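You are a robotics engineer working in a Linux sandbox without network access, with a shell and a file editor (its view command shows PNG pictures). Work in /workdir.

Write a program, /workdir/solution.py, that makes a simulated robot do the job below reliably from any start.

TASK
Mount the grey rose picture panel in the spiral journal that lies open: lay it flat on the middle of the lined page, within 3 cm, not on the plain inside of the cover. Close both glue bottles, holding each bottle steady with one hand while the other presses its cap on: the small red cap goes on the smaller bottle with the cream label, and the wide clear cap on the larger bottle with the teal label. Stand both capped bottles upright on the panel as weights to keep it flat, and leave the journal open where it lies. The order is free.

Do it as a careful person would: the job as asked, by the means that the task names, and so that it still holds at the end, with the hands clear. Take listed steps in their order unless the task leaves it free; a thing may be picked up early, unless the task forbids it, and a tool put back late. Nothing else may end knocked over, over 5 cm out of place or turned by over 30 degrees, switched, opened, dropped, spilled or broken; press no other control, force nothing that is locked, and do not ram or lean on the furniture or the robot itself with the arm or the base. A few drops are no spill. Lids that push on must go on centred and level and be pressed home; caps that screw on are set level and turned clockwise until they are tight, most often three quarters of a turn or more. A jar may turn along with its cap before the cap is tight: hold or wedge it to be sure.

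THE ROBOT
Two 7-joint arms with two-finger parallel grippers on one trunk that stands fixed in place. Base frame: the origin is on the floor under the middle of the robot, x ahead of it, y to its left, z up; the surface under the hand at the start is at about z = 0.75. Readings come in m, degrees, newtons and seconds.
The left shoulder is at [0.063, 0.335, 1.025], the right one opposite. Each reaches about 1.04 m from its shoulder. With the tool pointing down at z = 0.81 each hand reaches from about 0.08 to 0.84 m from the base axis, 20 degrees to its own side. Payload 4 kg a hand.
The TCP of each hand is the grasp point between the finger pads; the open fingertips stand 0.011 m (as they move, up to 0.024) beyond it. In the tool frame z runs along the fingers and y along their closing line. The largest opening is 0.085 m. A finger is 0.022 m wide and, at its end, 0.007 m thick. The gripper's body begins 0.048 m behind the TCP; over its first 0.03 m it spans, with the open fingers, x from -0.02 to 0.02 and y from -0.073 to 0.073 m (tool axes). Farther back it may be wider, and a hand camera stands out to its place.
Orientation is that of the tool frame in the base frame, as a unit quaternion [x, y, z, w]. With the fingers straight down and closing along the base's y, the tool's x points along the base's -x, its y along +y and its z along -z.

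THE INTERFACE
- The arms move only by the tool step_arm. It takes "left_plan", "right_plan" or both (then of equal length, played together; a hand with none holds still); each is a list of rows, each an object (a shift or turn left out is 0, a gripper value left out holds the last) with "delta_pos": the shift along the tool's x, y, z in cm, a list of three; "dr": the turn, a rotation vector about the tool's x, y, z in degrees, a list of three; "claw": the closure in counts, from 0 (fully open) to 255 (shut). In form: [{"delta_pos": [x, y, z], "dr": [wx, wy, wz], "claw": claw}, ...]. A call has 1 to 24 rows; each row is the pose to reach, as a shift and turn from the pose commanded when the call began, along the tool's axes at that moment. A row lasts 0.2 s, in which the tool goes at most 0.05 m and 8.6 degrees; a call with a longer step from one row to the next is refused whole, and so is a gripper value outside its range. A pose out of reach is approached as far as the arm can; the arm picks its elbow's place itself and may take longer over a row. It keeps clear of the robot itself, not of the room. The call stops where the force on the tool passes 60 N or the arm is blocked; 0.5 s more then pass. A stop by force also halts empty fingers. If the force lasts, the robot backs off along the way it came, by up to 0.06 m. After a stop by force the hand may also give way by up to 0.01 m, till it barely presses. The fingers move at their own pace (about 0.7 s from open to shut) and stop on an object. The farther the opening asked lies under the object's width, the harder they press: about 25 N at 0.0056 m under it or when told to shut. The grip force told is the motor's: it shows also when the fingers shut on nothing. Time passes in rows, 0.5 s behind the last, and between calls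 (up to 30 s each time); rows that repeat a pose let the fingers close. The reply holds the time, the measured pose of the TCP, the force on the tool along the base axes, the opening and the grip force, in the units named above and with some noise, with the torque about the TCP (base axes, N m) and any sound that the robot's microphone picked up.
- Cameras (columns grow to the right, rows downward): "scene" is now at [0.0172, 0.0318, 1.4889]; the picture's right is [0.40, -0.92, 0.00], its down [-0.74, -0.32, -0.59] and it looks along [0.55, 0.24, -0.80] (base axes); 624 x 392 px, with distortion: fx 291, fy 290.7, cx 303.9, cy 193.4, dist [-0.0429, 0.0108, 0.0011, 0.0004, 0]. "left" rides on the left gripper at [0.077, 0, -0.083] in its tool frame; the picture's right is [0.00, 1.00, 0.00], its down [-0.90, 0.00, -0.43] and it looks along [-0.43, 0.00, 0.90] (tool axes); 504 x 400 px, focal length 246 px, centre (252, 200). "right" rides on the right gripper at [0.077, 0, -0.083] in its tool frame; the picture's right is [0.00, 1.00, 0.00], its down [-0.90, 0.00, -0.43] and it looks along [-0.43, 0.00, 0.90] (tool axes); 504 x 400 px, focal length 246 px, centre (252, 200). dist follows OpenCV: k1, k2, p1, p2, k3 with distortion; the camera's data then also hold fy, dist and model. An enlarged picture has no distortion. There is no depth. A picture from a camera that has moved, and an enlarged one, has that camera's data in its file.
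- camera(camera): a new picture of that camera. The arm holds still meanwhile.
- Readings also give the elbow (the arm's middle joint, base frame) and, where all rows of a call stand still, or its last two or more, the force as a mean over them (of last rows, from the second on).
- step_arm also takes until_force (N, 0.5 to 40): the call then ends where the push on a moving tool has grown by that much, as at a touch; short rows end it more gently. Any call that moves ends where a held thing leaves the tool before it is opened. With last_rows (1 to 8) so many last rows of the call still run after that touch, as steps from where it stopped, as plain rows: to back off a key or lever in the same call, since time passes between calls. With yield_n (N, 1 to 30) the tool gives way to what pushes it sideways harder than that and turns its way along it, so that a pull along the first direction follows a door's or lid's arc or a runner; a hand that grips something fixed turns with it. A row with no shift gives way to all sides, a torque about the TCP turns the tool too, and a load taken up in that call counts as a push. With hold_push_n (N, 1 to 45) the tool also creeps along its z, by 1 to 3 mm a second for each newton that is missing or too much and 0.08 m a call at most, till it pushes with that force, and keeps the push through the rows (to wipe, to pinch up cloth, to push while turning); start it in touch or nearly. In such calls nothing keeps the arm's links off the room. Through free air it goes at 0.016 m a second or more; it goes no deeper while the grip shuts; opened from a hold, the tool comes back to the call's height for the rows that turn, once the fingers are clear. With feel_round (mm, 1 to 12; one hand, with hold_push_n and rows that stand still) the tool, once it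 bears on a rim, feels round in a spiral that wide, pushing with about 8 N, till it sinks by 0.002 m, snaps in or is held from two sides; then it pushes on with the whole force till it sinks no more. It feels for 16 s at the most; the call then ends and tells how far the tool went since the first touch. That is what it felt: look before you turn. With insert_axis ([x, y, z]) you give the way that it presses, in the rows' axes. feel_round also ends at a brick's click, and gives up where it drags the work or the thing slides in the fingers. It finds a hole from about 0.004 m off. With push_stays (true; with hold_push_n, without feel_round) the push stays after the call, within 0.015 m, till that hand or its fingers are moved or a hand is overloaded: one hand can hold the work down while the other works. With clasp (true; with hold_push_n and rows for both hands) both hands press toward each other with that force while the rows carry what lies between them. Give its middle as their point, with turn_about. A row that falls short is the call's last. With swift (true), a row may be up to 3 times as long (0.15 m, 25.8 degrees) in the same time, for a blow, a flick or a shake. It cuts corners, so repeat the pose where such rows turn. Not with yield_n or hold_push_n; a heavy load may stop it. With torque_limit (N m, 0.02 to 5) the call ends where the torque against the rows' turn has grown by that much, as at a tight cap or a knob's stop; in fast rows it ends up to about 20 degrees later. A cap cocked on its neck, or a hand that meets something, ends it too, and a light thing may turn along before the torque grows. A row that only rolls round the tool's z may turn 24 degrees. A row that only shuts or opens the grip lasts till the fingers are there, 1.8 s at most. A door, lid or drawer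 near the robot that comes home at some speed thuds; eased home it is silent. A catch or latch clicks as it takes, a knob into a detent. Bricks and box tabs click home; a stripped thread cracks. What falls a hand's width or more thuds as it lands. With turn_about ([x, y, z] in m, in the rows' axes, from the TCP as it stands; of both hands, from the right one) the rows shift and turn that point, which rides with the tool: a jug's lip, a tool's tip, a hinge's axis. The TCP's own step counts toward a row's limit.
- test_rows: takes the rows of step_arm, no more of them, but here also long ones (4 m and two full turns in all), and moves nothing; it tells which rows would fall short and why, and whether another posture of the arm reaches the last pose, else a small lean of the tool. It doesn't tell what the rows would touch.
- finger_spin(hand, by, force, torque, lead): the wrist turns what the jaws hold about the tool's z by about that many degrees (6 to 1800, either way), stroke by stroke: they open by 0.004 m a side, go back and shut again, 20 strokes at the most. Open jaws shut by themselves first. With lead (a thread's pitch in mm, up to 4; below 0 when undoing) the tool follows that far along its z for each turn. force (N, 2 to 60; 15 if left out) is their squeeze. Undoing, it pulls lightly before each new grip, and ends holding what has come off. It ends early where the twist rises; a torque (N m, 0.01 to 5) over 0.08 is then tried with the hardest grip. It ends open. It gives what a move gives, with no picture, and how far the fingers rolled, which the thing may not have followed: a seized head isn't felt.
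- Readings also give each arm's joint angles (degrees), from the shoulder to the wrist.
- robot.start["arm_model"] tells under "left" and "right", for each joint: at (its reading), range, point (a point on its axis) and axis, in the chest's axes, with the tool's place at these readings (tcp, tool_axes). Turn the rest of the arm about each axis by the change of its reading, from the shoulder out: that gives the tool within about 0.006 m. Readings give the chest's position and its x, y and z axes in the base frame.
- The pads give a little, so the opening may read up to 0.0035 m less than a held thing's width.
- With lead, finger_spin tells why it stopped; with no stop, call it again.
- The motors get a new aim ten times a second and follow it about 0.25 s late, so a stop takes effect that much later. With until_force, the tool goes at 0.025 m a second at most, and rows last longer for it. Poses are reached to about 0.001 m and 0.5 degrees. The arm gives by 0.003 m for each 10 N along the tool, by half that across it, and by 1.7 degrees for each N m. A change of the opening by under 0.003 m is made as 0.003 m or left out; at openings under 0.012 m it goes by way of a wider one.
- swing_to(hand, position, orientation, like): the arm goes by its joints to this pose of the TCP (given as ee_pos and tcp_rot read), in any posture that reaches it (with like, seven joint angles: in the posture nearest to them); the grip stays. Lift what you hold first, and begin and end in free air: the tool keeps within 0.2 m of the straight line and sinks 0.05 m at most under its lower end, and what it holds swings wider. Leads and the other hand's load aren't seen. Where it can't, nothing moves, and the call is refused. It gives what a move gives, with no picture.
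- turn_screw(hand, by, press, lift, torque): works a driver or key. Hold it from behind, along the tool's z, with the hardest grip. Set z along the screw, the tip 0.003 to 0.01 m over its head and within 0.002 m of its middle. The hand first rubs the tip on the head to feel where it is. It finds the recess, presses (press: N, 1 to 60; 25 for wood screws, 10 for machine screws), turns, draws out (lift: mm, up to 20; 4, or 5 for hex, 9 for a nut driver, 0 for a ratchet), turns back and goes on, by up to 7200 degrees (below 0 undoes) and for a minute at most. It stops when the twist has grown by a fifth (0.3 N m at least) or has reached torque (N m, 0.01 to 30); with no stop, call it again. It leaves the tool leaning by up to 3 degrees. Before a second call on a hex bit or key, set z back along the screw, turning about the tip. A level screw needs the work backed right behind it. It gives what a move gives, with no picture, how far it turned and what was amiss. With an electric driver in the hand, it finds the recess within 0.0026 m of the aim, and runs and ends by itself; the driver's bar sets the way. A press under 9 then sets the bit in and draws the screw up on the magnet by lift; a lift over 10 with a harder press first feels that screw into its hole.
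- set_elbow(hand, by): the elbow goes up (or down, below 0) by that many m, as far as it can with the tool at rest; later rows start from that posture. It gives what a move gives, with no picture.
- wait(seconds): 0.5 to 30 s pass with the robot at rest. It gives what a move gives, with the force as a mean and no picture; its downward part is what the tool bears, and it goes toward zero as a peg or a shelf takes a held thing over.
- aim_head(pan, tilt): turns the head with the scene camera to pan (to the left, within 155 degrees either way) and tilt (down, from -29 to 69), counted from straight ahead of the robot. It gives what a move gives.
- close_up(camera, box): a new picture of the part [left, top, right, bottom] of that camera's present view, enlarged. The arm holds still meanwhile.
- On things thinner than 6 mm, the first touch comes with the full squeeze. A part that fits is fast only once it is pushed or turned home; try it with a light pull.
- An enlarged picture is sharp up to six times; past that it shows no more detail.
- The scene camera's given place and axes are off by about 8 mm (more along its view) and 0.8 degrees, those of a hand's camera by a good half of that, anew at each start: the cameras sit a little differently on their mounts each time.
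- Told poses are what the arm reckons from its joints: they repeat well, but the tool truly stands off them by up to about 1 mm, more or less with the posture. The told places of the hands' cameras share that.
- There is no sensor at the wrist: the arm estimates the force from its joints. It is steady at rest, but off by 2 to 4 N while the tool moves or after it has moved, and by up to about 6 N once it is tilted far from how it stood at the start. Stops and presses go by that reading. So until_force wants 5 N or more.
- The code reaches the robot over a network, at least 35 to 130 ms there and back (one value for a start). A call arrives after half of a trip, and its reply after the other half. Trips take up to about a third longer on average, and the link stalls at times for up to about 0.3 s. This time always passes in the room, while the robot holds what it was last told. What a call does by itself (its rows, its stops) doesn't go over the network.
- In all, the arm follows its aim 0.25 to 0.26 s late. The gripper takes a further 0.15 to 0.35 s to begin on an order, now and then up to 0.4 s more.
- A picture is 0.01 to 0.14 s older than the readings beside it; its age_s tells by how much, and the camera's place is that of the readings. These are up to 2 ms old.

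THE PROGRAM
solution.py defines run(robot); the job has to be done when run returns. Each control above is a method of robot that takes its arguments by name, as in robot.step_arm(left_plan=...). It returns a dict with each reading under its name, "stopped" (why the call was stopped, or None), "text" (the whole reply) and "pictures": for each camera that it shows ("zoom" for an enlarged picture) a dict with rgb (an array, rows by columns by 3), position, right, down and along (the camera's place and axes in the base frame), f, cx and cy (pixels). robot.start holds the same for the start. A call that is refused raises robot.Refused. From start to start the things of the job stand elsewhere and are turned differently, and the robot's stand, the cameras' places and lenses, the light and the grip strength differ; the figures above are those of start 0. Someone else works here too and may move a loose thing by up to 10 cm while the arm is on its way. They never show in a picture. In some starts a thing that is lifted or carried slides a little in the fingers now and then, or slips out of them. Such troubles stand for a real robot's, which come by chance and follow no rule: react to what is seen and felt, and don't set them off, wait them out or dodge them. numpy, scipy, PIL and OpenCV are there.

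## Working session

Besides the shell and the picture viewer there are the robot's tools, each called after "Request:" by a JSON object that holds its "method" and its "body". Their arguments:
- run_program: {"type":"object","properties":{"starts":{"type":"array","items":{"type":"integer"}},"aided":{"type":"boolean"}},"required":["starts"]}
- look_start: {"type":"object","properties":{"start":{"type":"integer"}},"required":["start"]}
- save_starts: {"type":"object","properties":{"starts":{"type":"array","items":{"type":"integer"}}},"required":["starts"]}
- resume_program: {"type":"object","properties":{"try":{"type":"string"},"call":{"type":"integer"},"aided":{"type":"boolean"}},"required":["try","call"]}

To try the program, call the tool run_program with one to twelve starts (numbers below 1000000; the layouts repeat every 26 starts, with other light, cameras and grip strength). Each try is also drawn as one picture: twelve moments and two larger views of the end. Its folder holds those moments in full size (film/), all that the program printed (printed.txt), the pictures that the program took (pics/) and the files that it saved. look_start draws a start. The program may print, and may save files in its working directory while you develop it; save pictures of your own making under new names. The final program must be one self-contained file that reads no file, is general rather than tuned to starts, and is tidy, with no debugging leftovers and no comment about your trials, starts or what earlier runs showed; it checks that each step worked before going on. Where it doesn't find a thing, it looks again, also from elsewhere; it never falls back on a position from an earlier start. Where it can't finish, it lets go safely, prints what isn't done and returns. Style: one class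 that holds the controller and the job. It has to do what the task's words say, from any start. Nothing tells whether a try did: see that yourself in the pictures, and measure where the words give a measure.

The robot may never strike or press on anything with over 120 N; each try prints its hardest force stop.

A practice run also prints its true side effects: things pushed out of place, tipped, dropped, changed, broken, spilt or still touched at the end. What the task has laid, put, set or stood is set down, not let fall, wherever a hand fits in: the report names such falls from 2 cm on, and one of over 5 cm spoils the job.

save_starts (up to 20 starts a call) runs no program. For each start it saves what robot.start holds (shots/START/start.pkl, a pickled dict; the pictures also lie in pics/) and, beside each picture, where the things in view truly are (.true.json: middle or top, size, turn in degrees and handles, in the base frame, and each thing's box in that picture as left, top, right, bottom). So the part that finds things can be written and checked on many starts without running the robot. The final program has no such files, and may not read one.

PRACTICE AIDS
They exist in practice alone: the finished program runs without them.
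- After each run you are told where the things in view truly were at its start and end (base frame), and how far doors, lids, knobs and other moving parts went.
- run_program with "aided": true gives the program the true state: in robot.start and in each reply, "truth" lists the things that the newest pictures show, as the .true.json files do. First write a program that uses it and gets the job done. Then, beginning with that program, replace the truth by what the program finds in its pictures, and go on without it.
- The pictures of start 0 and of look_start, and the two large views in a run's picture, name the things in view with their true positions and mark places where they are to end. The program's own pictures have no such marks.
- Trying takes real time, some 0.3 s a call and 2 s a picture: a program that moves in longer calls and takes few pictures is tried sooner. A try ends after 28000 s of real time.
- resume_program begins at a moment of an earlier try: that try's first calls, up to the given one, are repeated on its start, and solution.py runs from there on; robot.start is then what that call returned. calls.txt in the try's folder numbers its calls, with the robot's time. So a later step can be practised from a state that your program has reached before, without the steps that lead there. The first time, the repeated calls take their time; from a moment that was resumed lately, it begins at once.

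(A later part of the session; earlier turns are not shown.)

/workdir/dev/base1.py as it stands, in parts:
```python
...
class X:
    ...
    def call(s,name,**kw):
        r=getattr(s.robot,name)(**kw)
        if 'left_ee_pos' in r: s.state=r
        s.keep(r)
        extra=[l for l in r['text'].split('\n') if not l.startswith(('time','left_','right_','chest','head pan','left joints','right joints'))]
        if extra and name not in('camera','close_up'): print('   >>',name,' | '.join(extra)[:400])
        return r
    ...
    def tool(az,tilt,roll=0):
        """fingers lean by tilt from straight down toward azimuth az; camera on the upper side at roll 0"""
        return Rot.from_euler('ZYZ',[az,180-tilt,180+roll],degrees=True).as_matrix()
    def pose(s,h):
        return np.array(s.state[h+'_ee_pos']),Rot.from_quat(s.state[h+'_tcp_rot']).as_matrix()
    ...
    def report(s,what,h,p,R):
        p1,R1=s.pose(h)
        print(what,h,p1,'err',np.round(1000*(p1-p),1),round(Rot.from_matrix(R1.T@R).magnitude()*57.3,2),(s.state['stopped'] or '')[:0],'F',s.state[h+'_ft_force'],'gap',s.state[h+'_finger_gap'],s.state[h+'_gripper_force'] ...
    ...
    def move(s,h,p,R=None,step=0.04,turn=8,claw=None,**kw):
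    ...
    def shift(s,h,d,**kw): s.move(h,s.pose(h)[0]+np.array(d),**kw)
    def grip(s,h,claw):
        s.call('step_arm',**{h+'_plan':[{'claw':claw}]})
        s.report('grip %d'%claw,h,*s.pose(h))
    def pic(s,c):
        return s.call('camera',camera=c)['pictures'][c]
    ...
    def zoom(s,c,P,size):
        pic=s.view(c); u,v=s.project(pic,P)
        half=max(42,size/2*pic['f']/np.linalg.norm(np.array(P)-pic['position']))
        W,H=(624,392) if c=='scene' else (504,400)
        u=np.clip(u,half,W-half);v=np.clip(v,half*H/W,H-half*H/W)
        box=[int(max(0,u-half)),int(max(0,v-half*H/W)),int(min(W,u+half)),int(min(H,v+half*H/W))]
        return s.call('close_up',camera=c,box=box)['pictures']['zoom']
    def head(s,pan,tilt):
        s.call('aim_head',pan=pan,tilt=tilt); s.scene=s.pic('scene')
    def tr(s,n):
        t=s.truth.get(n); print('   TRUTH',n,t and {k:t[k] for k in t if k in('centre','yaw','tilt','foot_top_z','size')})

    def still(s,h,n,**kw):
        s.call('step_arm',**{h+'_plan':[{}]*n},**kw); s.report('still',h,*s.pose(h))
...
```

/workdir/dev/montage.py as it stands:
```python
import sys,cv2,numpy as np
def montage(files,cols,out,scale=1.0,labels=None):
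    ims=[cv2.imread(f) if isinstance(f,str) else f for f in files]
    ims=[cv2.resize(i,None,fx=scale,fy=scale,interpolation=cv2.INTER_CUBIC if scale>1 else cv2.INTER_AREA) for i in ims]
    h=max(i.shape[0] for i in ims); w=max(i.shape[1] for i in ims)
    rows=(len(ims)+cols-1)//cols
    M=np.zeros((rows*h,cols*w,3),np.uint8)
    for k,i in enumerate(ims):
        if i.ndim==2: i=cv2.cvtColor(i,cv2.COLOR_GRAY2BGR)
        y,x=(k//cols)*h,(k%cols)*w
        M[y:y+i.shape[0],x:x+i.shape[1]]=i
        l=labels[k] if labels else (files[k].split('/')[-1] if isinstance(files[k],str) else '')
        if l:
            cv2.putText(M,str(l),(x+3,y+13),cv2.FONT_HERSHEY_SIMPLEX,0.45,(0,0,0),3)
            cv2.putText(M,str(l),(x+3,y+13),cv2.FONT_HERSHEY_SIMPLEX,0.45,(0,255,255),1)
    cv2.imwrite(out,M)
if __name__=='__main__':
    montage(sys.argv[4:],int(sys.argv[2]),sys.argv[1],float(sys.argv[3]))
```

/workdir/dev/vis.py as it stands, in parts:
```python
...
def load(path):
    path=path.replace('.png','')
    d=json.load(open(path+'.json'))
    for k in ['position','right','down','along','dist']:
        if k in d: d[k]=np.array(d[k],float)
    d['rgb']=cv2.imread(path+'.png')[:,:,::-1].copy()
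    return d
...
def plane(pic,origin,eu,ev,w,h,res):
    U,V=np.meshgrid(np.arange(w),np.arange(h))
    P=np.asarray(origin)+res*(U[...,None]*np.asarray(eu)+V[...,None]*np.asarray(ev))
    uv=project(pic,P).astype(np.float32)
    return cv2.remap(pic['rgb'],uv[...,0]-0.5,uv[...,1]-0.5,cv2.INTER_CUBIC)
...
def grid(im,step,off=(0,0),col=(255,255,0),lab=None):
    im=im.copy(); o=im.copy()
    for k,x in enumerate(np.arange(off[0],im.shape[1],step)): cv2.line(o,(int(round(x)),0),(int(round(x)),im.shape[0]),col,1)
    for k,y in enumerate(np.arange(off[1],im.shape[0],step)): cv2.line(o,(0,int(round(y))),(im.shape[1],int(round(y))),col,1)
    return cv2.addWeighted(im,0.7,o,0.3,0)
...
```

View /workdir/v/a.png

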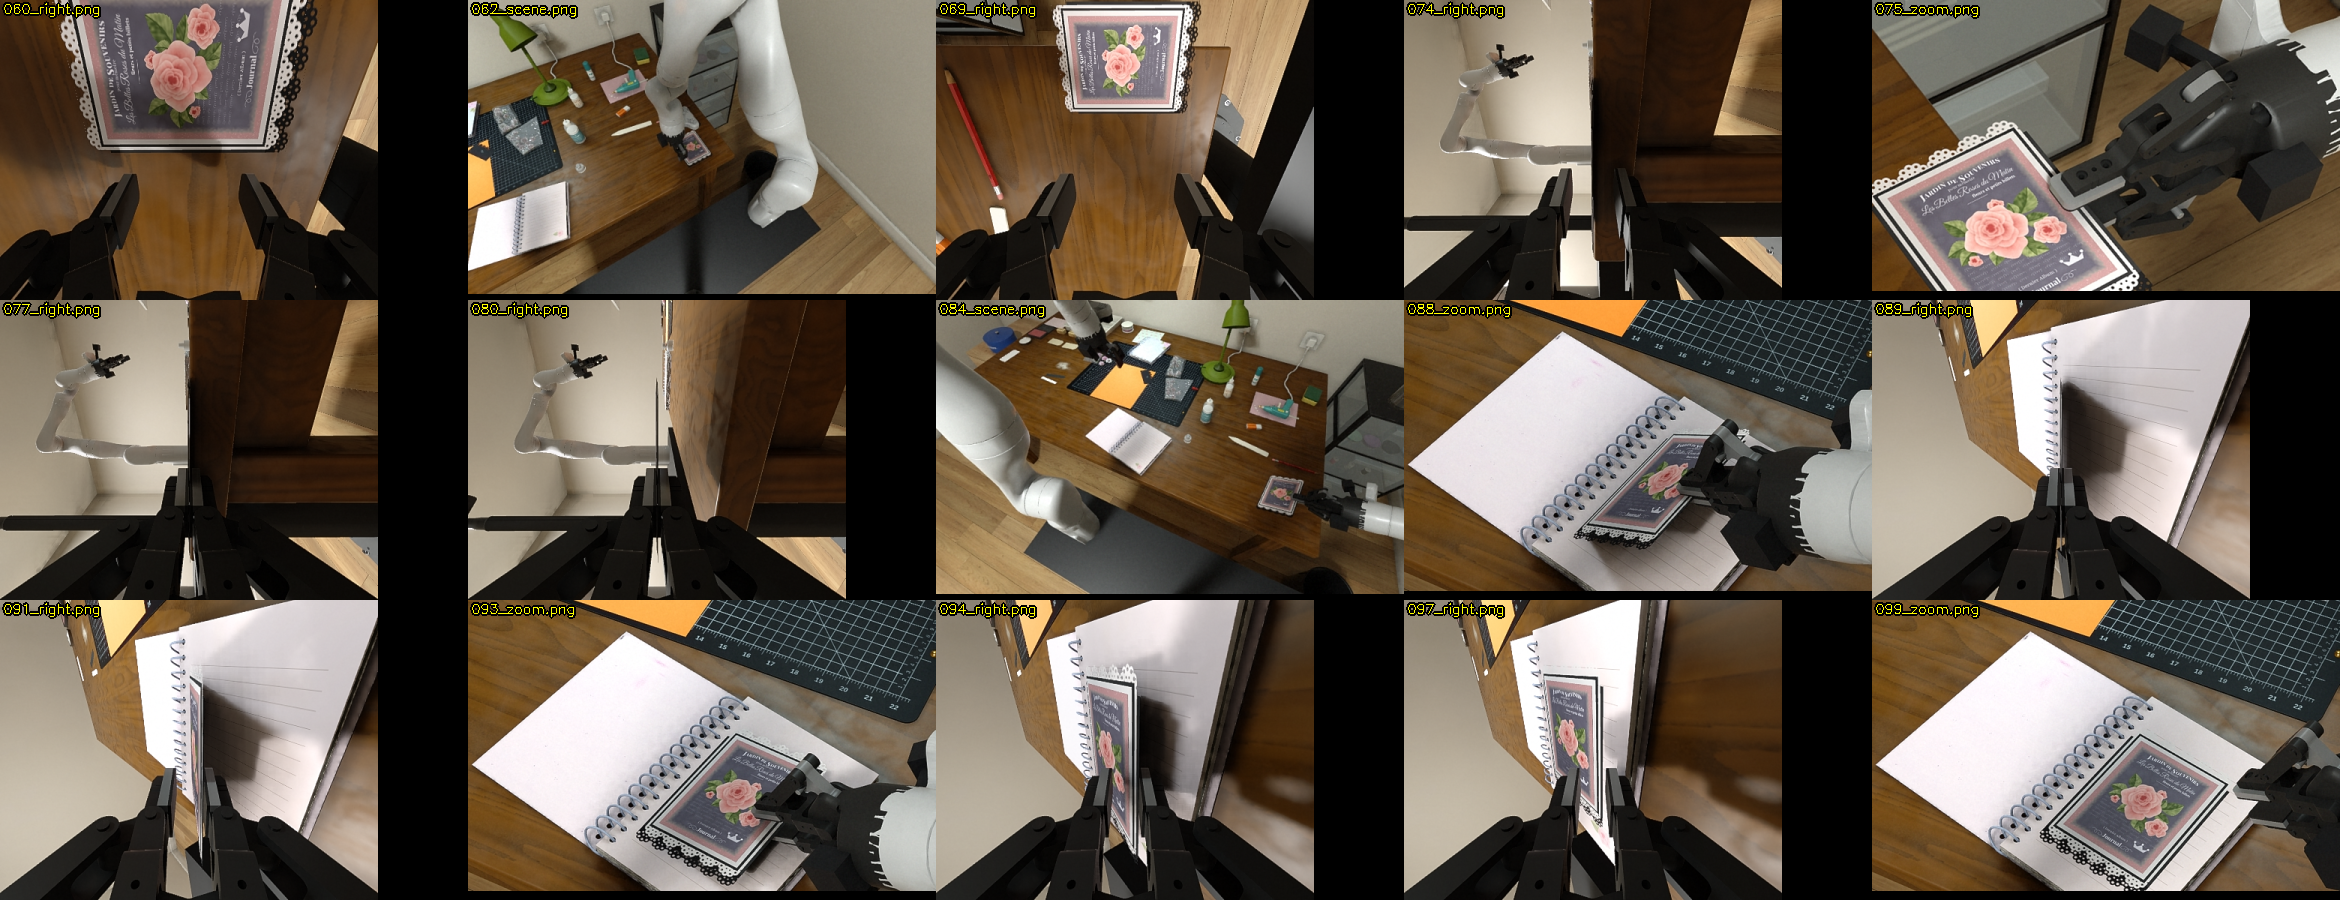

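```bash
cd /workdir; tail -1 runs/007_start0/calls.txt; cat dev/base1.py > solution.py; cat >> solution.py <<'E'
def job(x):
    B='tacky glue bottle'; C='clear glue cap'; h='right'; g='left'
    x.head(0,55)
    b=np.array([0.653,0.118,0.75+0.06]); R=x.tool(55,70,0)
    x.move(h,[0.45,0.0,0.93],x.tool(70,60,45),claw=0,turn=8.5)
    x.move(h,b-0.12*R[:,2],R,turn=8.5)
    x.pic(h)
    x.move(h,b-0.003*R[:,2],R,step=0.02)
    x.pic(h)
    x.grip(h,150); x.tr(B)
    x.shift(h,[0,0,0.02],step=0.01)
    S=np.array([0.52,0.0]); R2=x.tool(70,70,0)
    x.move(h,np.r_[S,b[2]+0.02]-0.003*R2[:,2],R2,step=0.025)
    x.shift(h,[0,0,-0.025],step=0.005,until_force=6)
    x.pic(h);x.tr(B)
    Rg=x.tool(0,0,-70)
    print(Rg[:,0])
    x.move(g,[0.52,0.15,0.88],Rg,claw=150)
    x.move(g,[0.52,0.15,0.82],Rg)
    x.zoom(g,[0.52,0.15,0.767],0.07)
    x.move(g,[0.52,0.15,0.7915],Rg,step=0.01)
    x.grip(g,255)
    x.zoom(g,[0.52,0.15,0.767],0.07);x.tr(C)
    x.shift(g,[0,0,0.14],step=0.03)
    x.zoom(g,x.pose(g)[0]-[0,0,0.024],0.07);x.tr(C)
    c=np.array(x.truth[B]['centre'])
    x.move(g,[c[0]-0.01,c[1]+0.04,0.93],Rg,step=0.03)
    x.pic(g);x.zoom(g,[c[0],c[1],0.87],0.07)
    x.move(g,[c[0],c[1],0.93],Rg,step=0.02)
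    x.pic(g);x.zoom(g,[c[0],c[1],0.88],0.07);x.pic(h);x.tr(C);x.tr(B)
    x.zoom('scene',[c[0],c[1],0.88],0.3)
    x.move(g,[c[0],c[1],0.912],Rg,step=0.01)
    x.zoom(h,[c[0],c[1],0.87],0.06);x.tr(C);x.tr(B)
    x.shift(g,[0,0,-0.025],step=0.003,until_force=5)
    x.zoom(h,[c[0],c[1],0.87],0.06);x.tr(C);x.tr(B)
    for F in (8,14,20,28):
        x.still(g,6,hold_push_n=F)
        x.zoom(h,[c[0],c[1],0.87],0.06);x.tr(C);x.tr(B)
    x.shift(g,[0,0,0.009],step=0.002,until_force=35)
    x.call('wait',seconds=0.5);x.report('w',g,*x.pose(g))
    x.zoom(h,[c[0],c[1],0.87],0.06);x.tr(C);x.tr(B)
    x.grip(g,150)
    x.shift(g,[0,0,0.05])
    x.zoom(h,[c[0],c[1],0.87],0.06);x.tr(C);x.tr(B)
E
```

```text
81 104.9 s close_up
```

Request:
{"method": "resume_program", "body": {"try": "007_start0", "call": 81, "aided": true}}

```text
start 0: the program ran to its end; ended at 151 s after 46 calls; force stops 0; side effects: tacky glue is still touched; picture: runs/008_start0/film.png
truly, at the start (base frame, m): rose picture panel middle [0.479, -0.063, 0.751], turned -90.0 degrees; first chipboard page of the brown journal middle [0.41, 0.302, 0.765], turned to -0.0 degrees (shut 0.0, open 180.0); paper glue bottle middle [0.842, 0.072, 0.806], turned -89.0 degrees; tacky glue bottle middle [0.653, 0.118, 0.815], turned -111.0 degrees; second chipboard page of the brown journal middle [0.411, 0.302, 0.762], turned to -0.0 degrees (shut 0.0, open 180.0); third chipboard page of the brown journal middle [0.411, 0.302, 0.76], turned to -0.0 degrees (shut 0.0, open 180.0); fourth chipboard page of the brown journal middle [0.41, 0.302, 0.758], turned to -0.0 degrees (shut 0.0, open 180.0); fifth chipboard page of the brown journal middle [0.411, 0.302, 0.756], turned to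 -0.0 degrees (shut 0.0, open 180.0); sixth chipboard page of the brown journal middle [0.411, 0.302, 0.753], turned to -0.0 degrees (shut 0.0, open 180.0); brown spiral journal middle [0.412, 0.31, 0.761], turned -102.0 degrees; brown journal cover middle [0.442, 0.451, 0.751], turned to 180.0 degrees (shut 0.0, open 180.0); ivory paper rosebud middle [0.706, 0.324, 0.757], turned -12.0 degrees; clear glue cap middle [0.52, 0.15, 0.767], turned -90.0 degrees; small pale pink paper rose middle [0.716, 0.299, 0.759], turned 89.0 degrees; small pale pink paper rose middle [0.728, 0.328, 0.759], turned -120.0 degrees; bone folder middle [0.595, -0.083, 0.752], turned 82.0 degrees
truly, at the end (base frame, m): rose picture panel middle [0.411, 0.315, 0.766], turned -101.0 degrees; first chipboard page of the brown journal middle [0.413, 0.304, 0.765], turned to -0.0 degrees (shut 0.0, open 180.0); paper glue bottle middle [0.842, 0.072, 0.806], turned -89.0 degrees; tacky glue bottle middle [0.519, 0.0, 0.816], turned -96.0 degrees; clear glue cap middle [0.519, 0.0, 0.871], turned -79.0 degrees; bone folder middle [0.595, -0.083, 0.752], turned 82.0 degrees; eraser middle [0.7, -0.085, 0.756], turned -70.0 degrees; gold stud middle [0.651, 0.221, 0.754], turned -90.0 degrees; pencil middle [0.575, -0.27, 0.754], turned -87.0 degrees; second chipboard page of the brown journal middle [0.413, 0.305, 0.762], turned to -0.0 degrees (shut 0.0, open 180.0); fourth chipboard page of the brown journal middle [0.413, 0.304, 0.758], turned to -0.0 degrees (shut 0.0, open 180.0); third chipboard page of the brown journal middle [0.413, 0.305, 0.76], turned to -0.0 degrees (shut 0.0, open 180.0); fifth chipboard page of the brown journal middle [0.413, 0.305, 0.756], turned to -0.0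 degrees (shut 0.0, open 180.0); sixth chipboard page of the brown journal middle [0.413, 0.305, 0.753], turned to -0.0 degrees (shut 0.0, open 180.0); brown spiral journal middle [0.414, 0.313, 0.761], turned -101.0 degrees; hot glue gun middle [0.854, -0.166, 0.77], turned 90.0 degrees
truly, parts that move: first chipboard page of the brown journal turns from 0 (shut) to 180 (open) degrees: -0 at the start, -0 to -0 on the way, -0 at the end; second chipboard page of the brown journal turns from 0 (shut) to 180 (open) degrees: -0 at the start, -0 to -0 on the way, -0 at the end; third chipboard page of the brown journal turns from 0 (shut) to 180 (open) degrees: -0 at the start, -0 to -0 on the way, -0 at the end; fourth chipboard page of the brown journal turns from 0 (shut) to 180 (open) degrees: -0 at the start, -0 to -0 on the way, -0 at the end; fifth chipboard page of the brown journal turns from 0 (shut) to 180 (open) degrees: -0 at the start, -0 to -0 on the way, -0 at the end; sixth chipboard page of the brown journal turns from 0 (shut) to 180 (open) degrees: -0 at the start, -0 to -0 on the way, -0 at the end; brown journal cover turns from 0 (shut) to 180 (open) degrees: 180 at the start, 180 to 180 on the way, 180 at the end
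 {'centre': [0.519, 0.0, 0.815], 'size': [0.042, 0.042, 0.131], 'yaw': -96.0, 'tilt': 0, 'foot_top_z': [0.75, 0.881]}
   >> step_arm heard: snap
still left [0.5199 0.0007 0.8964] err [0. 0. 0.] 0.0  F [-2.3, 4.0, 14.9] gap 0.0136 24.8 q [ 49  43  26  74 -19  67 -92] t 140.6
   TRUTH clear glue cap {'centre': [0.52, 0.0, 0.87], 'size': [0.029, 0.031, 0.034], 'yaw': -79.0, 'tilt': 0, 'foot_top_z': [0.853, 0.888]}
   TRUTH tacky glue bottle {'centre': [0.52, 0.0, 0.815], 'size': [0.042, 0.042, 0.131], 'yaw': -96.0, 'tilt': 0, 'foot_top_z': [0.75, 0.881]}
still left [0.5202 0.0005 0.8964] err [0. 0. 0.] 0.0  F [-3.9, 4.8, 19.5] gap 0.0136 25.1 q [ 49  43  26  74 -19  67 -92] t 142.4
   TRUTH clear glue cap {'centre': [0.52, -0.001, 0.87], 'size': [0.029, 0.031, 0.034], 'yaw': -79.0, 'tilt': 0, 'foot_top_z': [0.853, 0.888]}
   TRUTH tacky glue bottle {'centre': [0.52, 0.0, 0.815], 'size': [0.042, 0.042, 0.131], 'yaw': -96.0, 'tilt': 0, 'foot_top_z': [0.75, 0.881]}
still left [0.5209 0.0001 0.8959] err [0. 0. 0.] 0.0  F [-6.3, 6.8, 28.8] gap 0.0136 24.7 q [ 49  43  26  74 -19  66 -92] t 144.2
   TRUTH clear glue cap {'centre': [0.521, -0.001, 0.87], 'size': [0.029, 0.031, 0.034], 'yaw': -79.0, 'tilt': 1, 'foot_top_z': [0.853, 0.888]}
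   TRUTH tacky glue bottle {'centre': [0.52, -0.001, 0.816], 'size': [0.042, 0.042, 0.131], 'yaw': -96.0, 'tilt': 0, 'foot_top_z': [0.75, 0.881]}
move left [0.5206 0.0002 0.8959] err [-0.3  0.1 -9. ] 0.11  F [-3.2, 4.6, 15.0] gap 0.0136 25.0 q [ 49  43  26  74 -19  66 -92] t 145.8
w left [0.5206 0.0002 0.8959] err [0. 0. 0.] 0.0  F [-3.1, 4.5, 15.0] gap 0.0136 24.8 q [ 49  43  26  74 -19  66 -92] t 146.8
   TRUTH clear glue cap {'centre': [0.52, -0.001, 0.871], 'size': [0.029, 0.031, 0.034], 'yaw': -79.0, 'tilt': 0, 'foot_top_z': [0.853, 0.888]}
   TRUTH tacky glue bottle {'centre': [0.52, -0.001, 0.816], 'size': [0.042, 0.042, 0.131], 'yaw': -96.0, 'tilt': 0, 'foot_top_z': [0.75, 0.881]}
grip 150 left [0.5197 0.0007 0.8959] err [0. 0. 0.] 0.0  F [-0.3, 1.3, 1.8] gap 0.0348 0.0 q [ 50  43  26  75 -19  66 -92] t 148.9
move left [ 0.5193 -0.0006  0.9377] err [-0.4 -1.3 -8.2] 0.81  F [-0.1, 0.5, 1.5] gap 0.0348 0.0 q [ 49  41  27  70 -18  73 -93] t 150.6
   TRUTH clear glue cap {'centre': [0.519, 0.0, 0.871], 'size': [0.029, 0.031, 0.034], 'yaw': -79.0, 'tilt': 0, 'foot_top_z': [0.853, 0.888]}
   TRUTH tacky glue bottle {'centre': [0.519, 0.0, 0.816], 'size': [0.042, 0.042, 0.131], 'yaw': -96.0, 'tilt': 0, 'foot_top_z': [0.75, 0.881]}
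```

```bash
cd /workdir; D=$(ls -d runs/* | tail -1); echo $D; cat $D/printed.txt | cut -c1-210; python3 dev/montage.py v/a.png 5 0.8 $(ls $D/pics/*.png | grep -v 000_ | tail -n +3)
```

```text
runs/008_start0
move right [0.4501 0.0002 0.9301] err [0.1 0.2 0.1] 0.42  F [-0.9, -0.2, 1.1] gap 0.0853 0.0 q [-31  60 -73 131 -17 -19  36] t 108.7
move right [0.5886 0.0258 0.8516] err [0.3 0.2 0.6] 0.53  F [-0.6, -1.9, 1.1] gap 0.0853 0.0 q [-20  77 -59 117  14 -37  60] t 111.0
move right [0.6507 0.1165 0.8107] err [-0.7  0.8 -0.3] 0.38  F [-0.9, -1.9, 0.6] gap 0.0853 0.1 q [ -7  83 -58  97  12 -31  59] t 112.8
grip 150 right [0.6508 0.1161 0.8111] err [0. 0. 0.] 0.0  F [-0.7, -2.1, 0.7] gap 0.0416 24.3 q [ -7  83 -58  98  12 -31  59] t 114.8
   TRUTH tacky glue bottle {'centre': [0.652, 0.119, 0.815], 'size': [0.042, 0.042, 0.131], 'yaw': -110.0, 'tilt': 0, 'foot_top_z': [0.75, 0.881]}
move right [0.6513 0.116  0.8301] err [ 0.5 -0.1 -1. ] 0.0  F [0.0, -2.1, 0.2] gap 0.0416 24.2 q [ -7  80 -58  98  11 -30  59] t 116.7
move right [ 0.518  -0.0025  0.8308] err [-1.   0.1 -0.2] 0.42  F [0.0, -1.2, 0.3] gap 0.0416 24.5 q [-32  84 -62 120  29 -19  63] t 118.8
   >> step_arm stopped in row 6 (right hand): the force on the tool changed by as much as was asked; the commanded pose now lies on the row's line, as far along as the tool got
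move right [ 0.5189 -0.0019  0.8112] err [0.9 0.6 5.4] 0.0  F [-0.9, -1.0, 2.1] gap 0.0416 24.2 q [-31  86 -60 119  31 -20  63] t 120.8
   TRUTH tacky glue bottle {'centre': [0.519, 0.001, 0.816], 'size': [0.042, 0.042, 0.131], 'yaw': -96.0, 'tilt': 0, 'foot_top_z': [0.75, 0.881]}
[0.342  0.9397 0.    ]
move left [0.5203 0.1502 0.8802] err [0.3 0.2 0.2] 0.12  F [-0.7, 0.8, 1.8] gap 0.0352 0.1 q [ 39  36  28  92 -20  57 -75] t 124.3
move left [0.52   0.1494 0.8203] err [ 0.  -0.6  0.3] 0.17  F [-0.5, 0.5, 1.6] gap 0.0352 0.0 q [ 37  41  26  95 -22  49 -72] t 126.0
move left [0.5203 0.1504 0.7914] err [ 0.3  0.4 -0.1] 0.17  F [-1.1, 0.4, 0.8] gap 0.0352 0.0 q [ 36  44  24  96 -24  45 -71] t 127.2
grip 255 left [0.5202 0.1503 0.792 ] err [0. 0. 0.] 0.0  F [0.5, -0.4, 2.7] gap 0.0132 25.4 q [ 36  44  24  96 -24  45 -71] t 128.6
   TRUTH clear glue cap {'centre': [0.521, 0.15, 0.767], 'size': [0.029, 0.031, 0.034], 'yaw': -89.0, 'tilt': 0, 'foot_top_z': [0.75, 0.784]}
move left [0.5189 0.1502 0.9316] err [-1.3 -0.1 -0.4] 0.26  F [0.6, 1.8, 1.0] gap 0.0128 24.7 q [ 40  32  29  88 -17  64 -77] t 130.2
   TRUTH clear glue cap {'centre': [0.519, 0.149, 0.906], 'size': [0.029, 0.031, 0.034], 'yaw': -78.0, 'tilt': 1, 'foot_top_z': [0.888, 0.923]}
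move left [0.5097 0.0407 0.9303] err [0.7 0.7 0.3] 0.12  F [-2.1, 0.8, 0.0] gap 0.0128 24.8 q [ 48  37  28  79 -18  68 -89] t 132.3
move left [ 0.518  -0.0004  0.929 ] err [-1.  -0.4 -1. ] 0.12  F [0.8, 2.4, 1.3] gap 0.0132 24.3 q [ 50  41  27  71 -18  72 -93] t 133.6
   TRUTH clear glue cap {'centre': [0.518, -0.001, 0.903], 'size': [0.029, 0.031, 0.034], 'yaw': -78.0, 'tilt': 1, 'foot_top_z': [0.886, 0.92]}
   TRUTH tacky glue bottle {'centre': [0.519, 0.0, 0.816], 'size': [0.042, 0.042, 0.131], 'yaw': -96.0, 'tilt': 0, 'foot_top_z': [0.75, 0.881]}
move left [0.5196 0.0008 0.9118] err [ 0.6  0.8 -0.2] 0.12  F [-0.3, 0.2, 3.1] gap 0.0136 24.8 q [ 50  42  27  73 -19  69 -92] t 134.8
   TRUTH clear glue cap {'centre': [0.519, 0.0, 0.886], 'size': [0.029, 0.031, 0.034], 'yaw': -78.0, 'tilt': 1, 'foot_top_z': [0.869, 0.903]}
   TRUTH tacky glue bottle {'centre': [0.519, 0.0, 0.816], 'size': [0.042, 0.042, 0.131], 'yaw': -96.0, 'tilt': 0, 'foot_top_z': [0.75, 0.881]}
   >> step_arm stopped in row 8 (left hand): the force on the tool changed by as much as was asked; the commanded pose now lies on the row's line, as far along as the tool got
move left [0.5194 0.0005 0.8979] err [-0.2 -0.3 11.1] 0.0  F [-0.2, 2.0, 2.6] gap 0.0136 24.5 q [ 50  43  26  74 -19  67 -92] t 137.0
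   TRUTH clear glue cap {'centre': [0.519, -0.001, 0.872], 'size': [0.029, 0.031, 0.034], 'yaw': -79.0, 'tilt': 1, 'foot_top_z': [0.854, 0.889]}
   TRUTH tacky glue bottle {'centre': [0.519, 0.0, 0.816], 'size': [0.042, 0.042, 0.131], 'yaw': -96.0, 'tilt': 0, 'foot_top_z': [0.75, 0.881]}
still left [0.5199 0.0004 0.8976] err [0. 0. 0.] 0.0  F [-1.2, 2.8, 8.3] gap 0.0136 24.7 q [ 49  43  26  74 -19  67 -92] t 138.8
   TRUTH clear glue cap {'centre': [0.52, -0.001, 0.872], 'size': [0.029, 0.031, 0.034], 'yaw': -79.0, 'tilt': 1, 'foot_top_z': [0.854, 0.889]}
   TRUTH tacky glue bottle {'centre': [0.519, 0.0, 0.815], 'size': [0.042, 0.042, 0.131], 'yaw': -96.0, 'tilt': 0, 'foot_top_z': [0.75, 0.881]}
   >> step_arm heard: snap
still left [0.5199 0.0007 0.8964] err [0. 0. 0.] 0.0  F [-2.3, 4.0, 14.9] gap 0.0136 24.8 q [ 49  43  26  74 -19  67 -92] t 140.6
   TRUTH clear glue cap {'centre': [0.52, 0.0, 0.87], 'size': [0.029, 0.031, 0.034], 'yaw': -79.0, 'tilt': 0, 'foot_top_z': [0.853, 0.888]}
   TRUTH tacky glue bottle {'centre': [0.52, 0.0, 0.815], 'size': [0.042, 0.042, 0.131], 'yaw': -96.0, 'tilt': 0, 'foot_top_z': [0.75, 0.881]}
still left [0.5202 0.0005 0.8964] err [0. 0. 0.] 0.0  F [-3.9, 4.8, 19.5] gap 0.0136 25.1 q [ 49  43  26  74 -19  67 -92] t 142.4
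   TRUTH clear glue cap {'centre': [0.52, -0.001, 0.87], 'size': [0.029, 0.031, 0.034], 'yaw': -79.0, 'tilt': 0, 'foot_top_z': [0.853, 0.888]}
   TRUTH tacky glue bottle {'centre': [0.52, 0.0, 0.815], 'size': [0.042, 0.042, 0.131], 'yaw': -96.0, 'tilt': 0, 'foot_top_z': [0.75, 0.881]}
still left [0.5209 0.0001 0.8959] err [0. 0. 0.] 0.0  F [-6.3, 6.8, 28.8] gap 0.0136 24.7 q [ 49  43  26  74 -19  66 -92] t 144.2
   TRUTH clear glue cap {'centre': [0.521, -0.001, 0.87], 'size': [0.029, 0.031, 0.034], 'yaw': -79.0, 'tilt': 1, 'foot_top_z': [0.853, 0.888]}
   TRUTH tacky glue bottle {'centre': [0.52, -0.001, 0.816], 'size': [0.042, 0.042, 0.131], 'yaw': -96.0, 'tilt': 0, 'foot_top_z': [0.75, 0.881]}
move left [0.5206 0.0002 0.8959] err [-0.3  0.1 -9. ] 0.11  F [-3.2, 4.6, 15.0] gap 0.0136 25.0 q [ 49  43  26  74 -19  66 -92] t 145.8
w left [0.5206 0.0002 0.8959] err [0. 0. 0.] 0.0  F [-3.1, 4.5, 15.0] gap 0.0136 24.8 q [ 49  43  26  74 -19  66 -92] t 146.8
   TRUTH clear glue cap {'centre': [0.52, -0.001, 0.871], 'size': [0.029, 0.031, 0.034], 'yaw': -79.0, 'tilt': 0, 'foot_top_z': [0.853, 0.888]}
   TRUTH tacky glue bottle {'centre': [0.52, -0.001, 0.816], 'size': [0.042, 0.042, 0.131], 'yaw': -96.0, 'tilt': 0, 'foot_top_z': [0.75, 0.881]}
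grip 150 left [0.5197 0.0007 0.8959] err [0. 0. 0.] 0.0  F [-0.3, 1.3, 1.8] gap 0.0348 0.0 q [ 50  43  26  75 -19  66 -92] t 148.9
move left [ 0.5193 -0.0006  0.9377] err [-0.4 -1.3 -8.2] 0.81  F [-0.1, 0.5, 1.5] gap 0.0348 0.0 q [ 49  41  27  70 -18  73 -93] t 150.6
   TRUTH clear glue cap {'centre': [0.519, 0.0, 0.871], 'size': [0.029, 0.031, 0.034], 'yaw': -79.0, 'tilt': 0, 'foot_top_z': [0.853, 0.888]}
   TRUTH tacky glue bottle {'centre': [0.519, 0.0, 0.816], 'size': [0.042, 0.042, 0.131], 'yaw': -96.0, 'tilt': 0, 'foot_top_z': [0.75, 0.881]}
```

View /workdir/v/a.png

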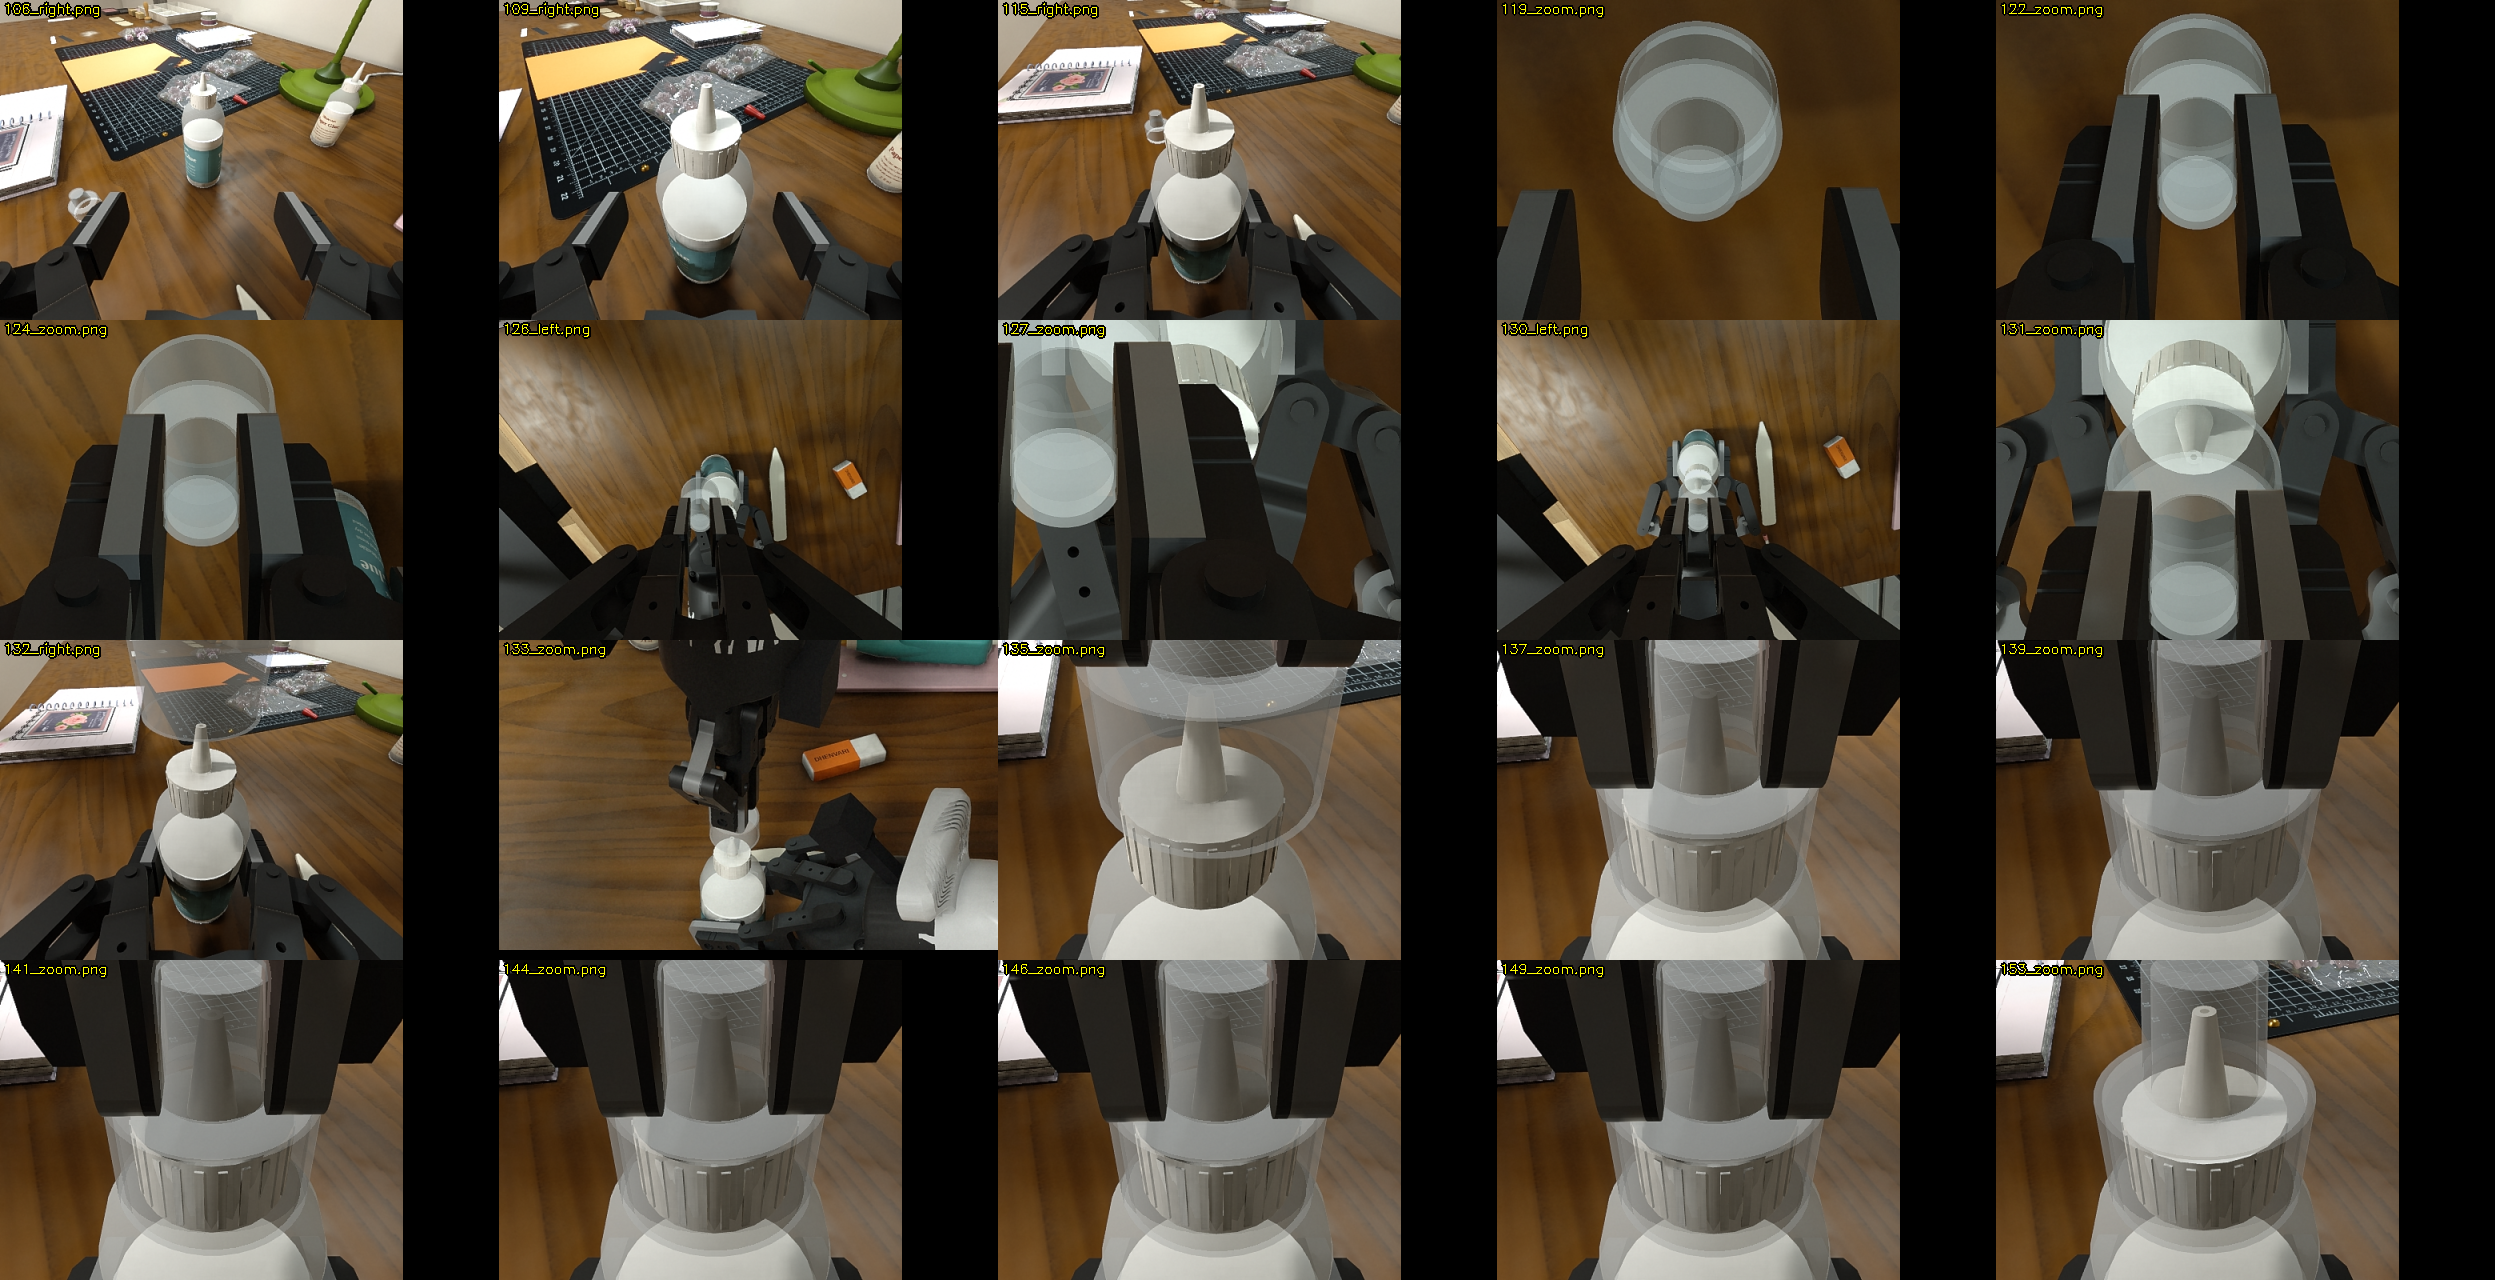

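```bash
cd /workdir; cat > dev/f1.py <<'E'
import sys,pickle; sys.path.insert(0,'dev')
from vis import *
from montage import montage
from scipy.spatial.transform import Rotation as Rot
def toolpic(s,h):
    d=pickle.load(open(f'shots/{s}/start.pkl','rb')); p=d['pictures'][h]
    R=Rot.from_quat(d[h+'_tcp_rot']).as_matrix(); t=np.array(d[h+'_ee_pos'])
    q=dict(p); q['position']=R.T@(p['position']-t)
    for k in ['right','down','along']: q[k]=R.T@p[k]
    return q,d[h+'_finger_gap']
if __name__=='__main__':
    A=[]
    for s in range(40):
        for h in ['left','right']:
            q,g=toolpic(s,h); A.append(np.r_[q['position'],q['along'],q['right'],q['f'],q['cx'],q['cy'],g])
    np.set_printoptions(precision=5,suppress=True,linewidth=200)
    print(np.mean(A,0));print(np.std(A,0))
    ims=[]
    for s,h in [(0,'left'),(0,'right'),(1,'left'),(1,'right'),(5,'left'),(5,'right'),(10,'left'),(10,'right')]:
        q,g=toolpic(s,h); r=0.0002
        im=plane(q,[0.011,-0.08,0.03],[0,1,0],[0,0,-1],800,400,r)
        im=(255*(im/255.)**0.55).astype(np.uint8)
        ims.append(grid(im,50)[:,:,::-1])
    montage(ims,2,'v/a.png')
E
python3 dev/f1.py
```

```text
[  0.07686  -0.00006  -0.08337  -0.43042   0.00008   0.90263   0.00019   1.       -0.      245.7     252.      200.        0.08519]
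[0.00037 0.00033 0.00061 0.00081 0.00096 0.00039 0.00091 0.      0.00101 0.      0.      0.      0.00009]
```

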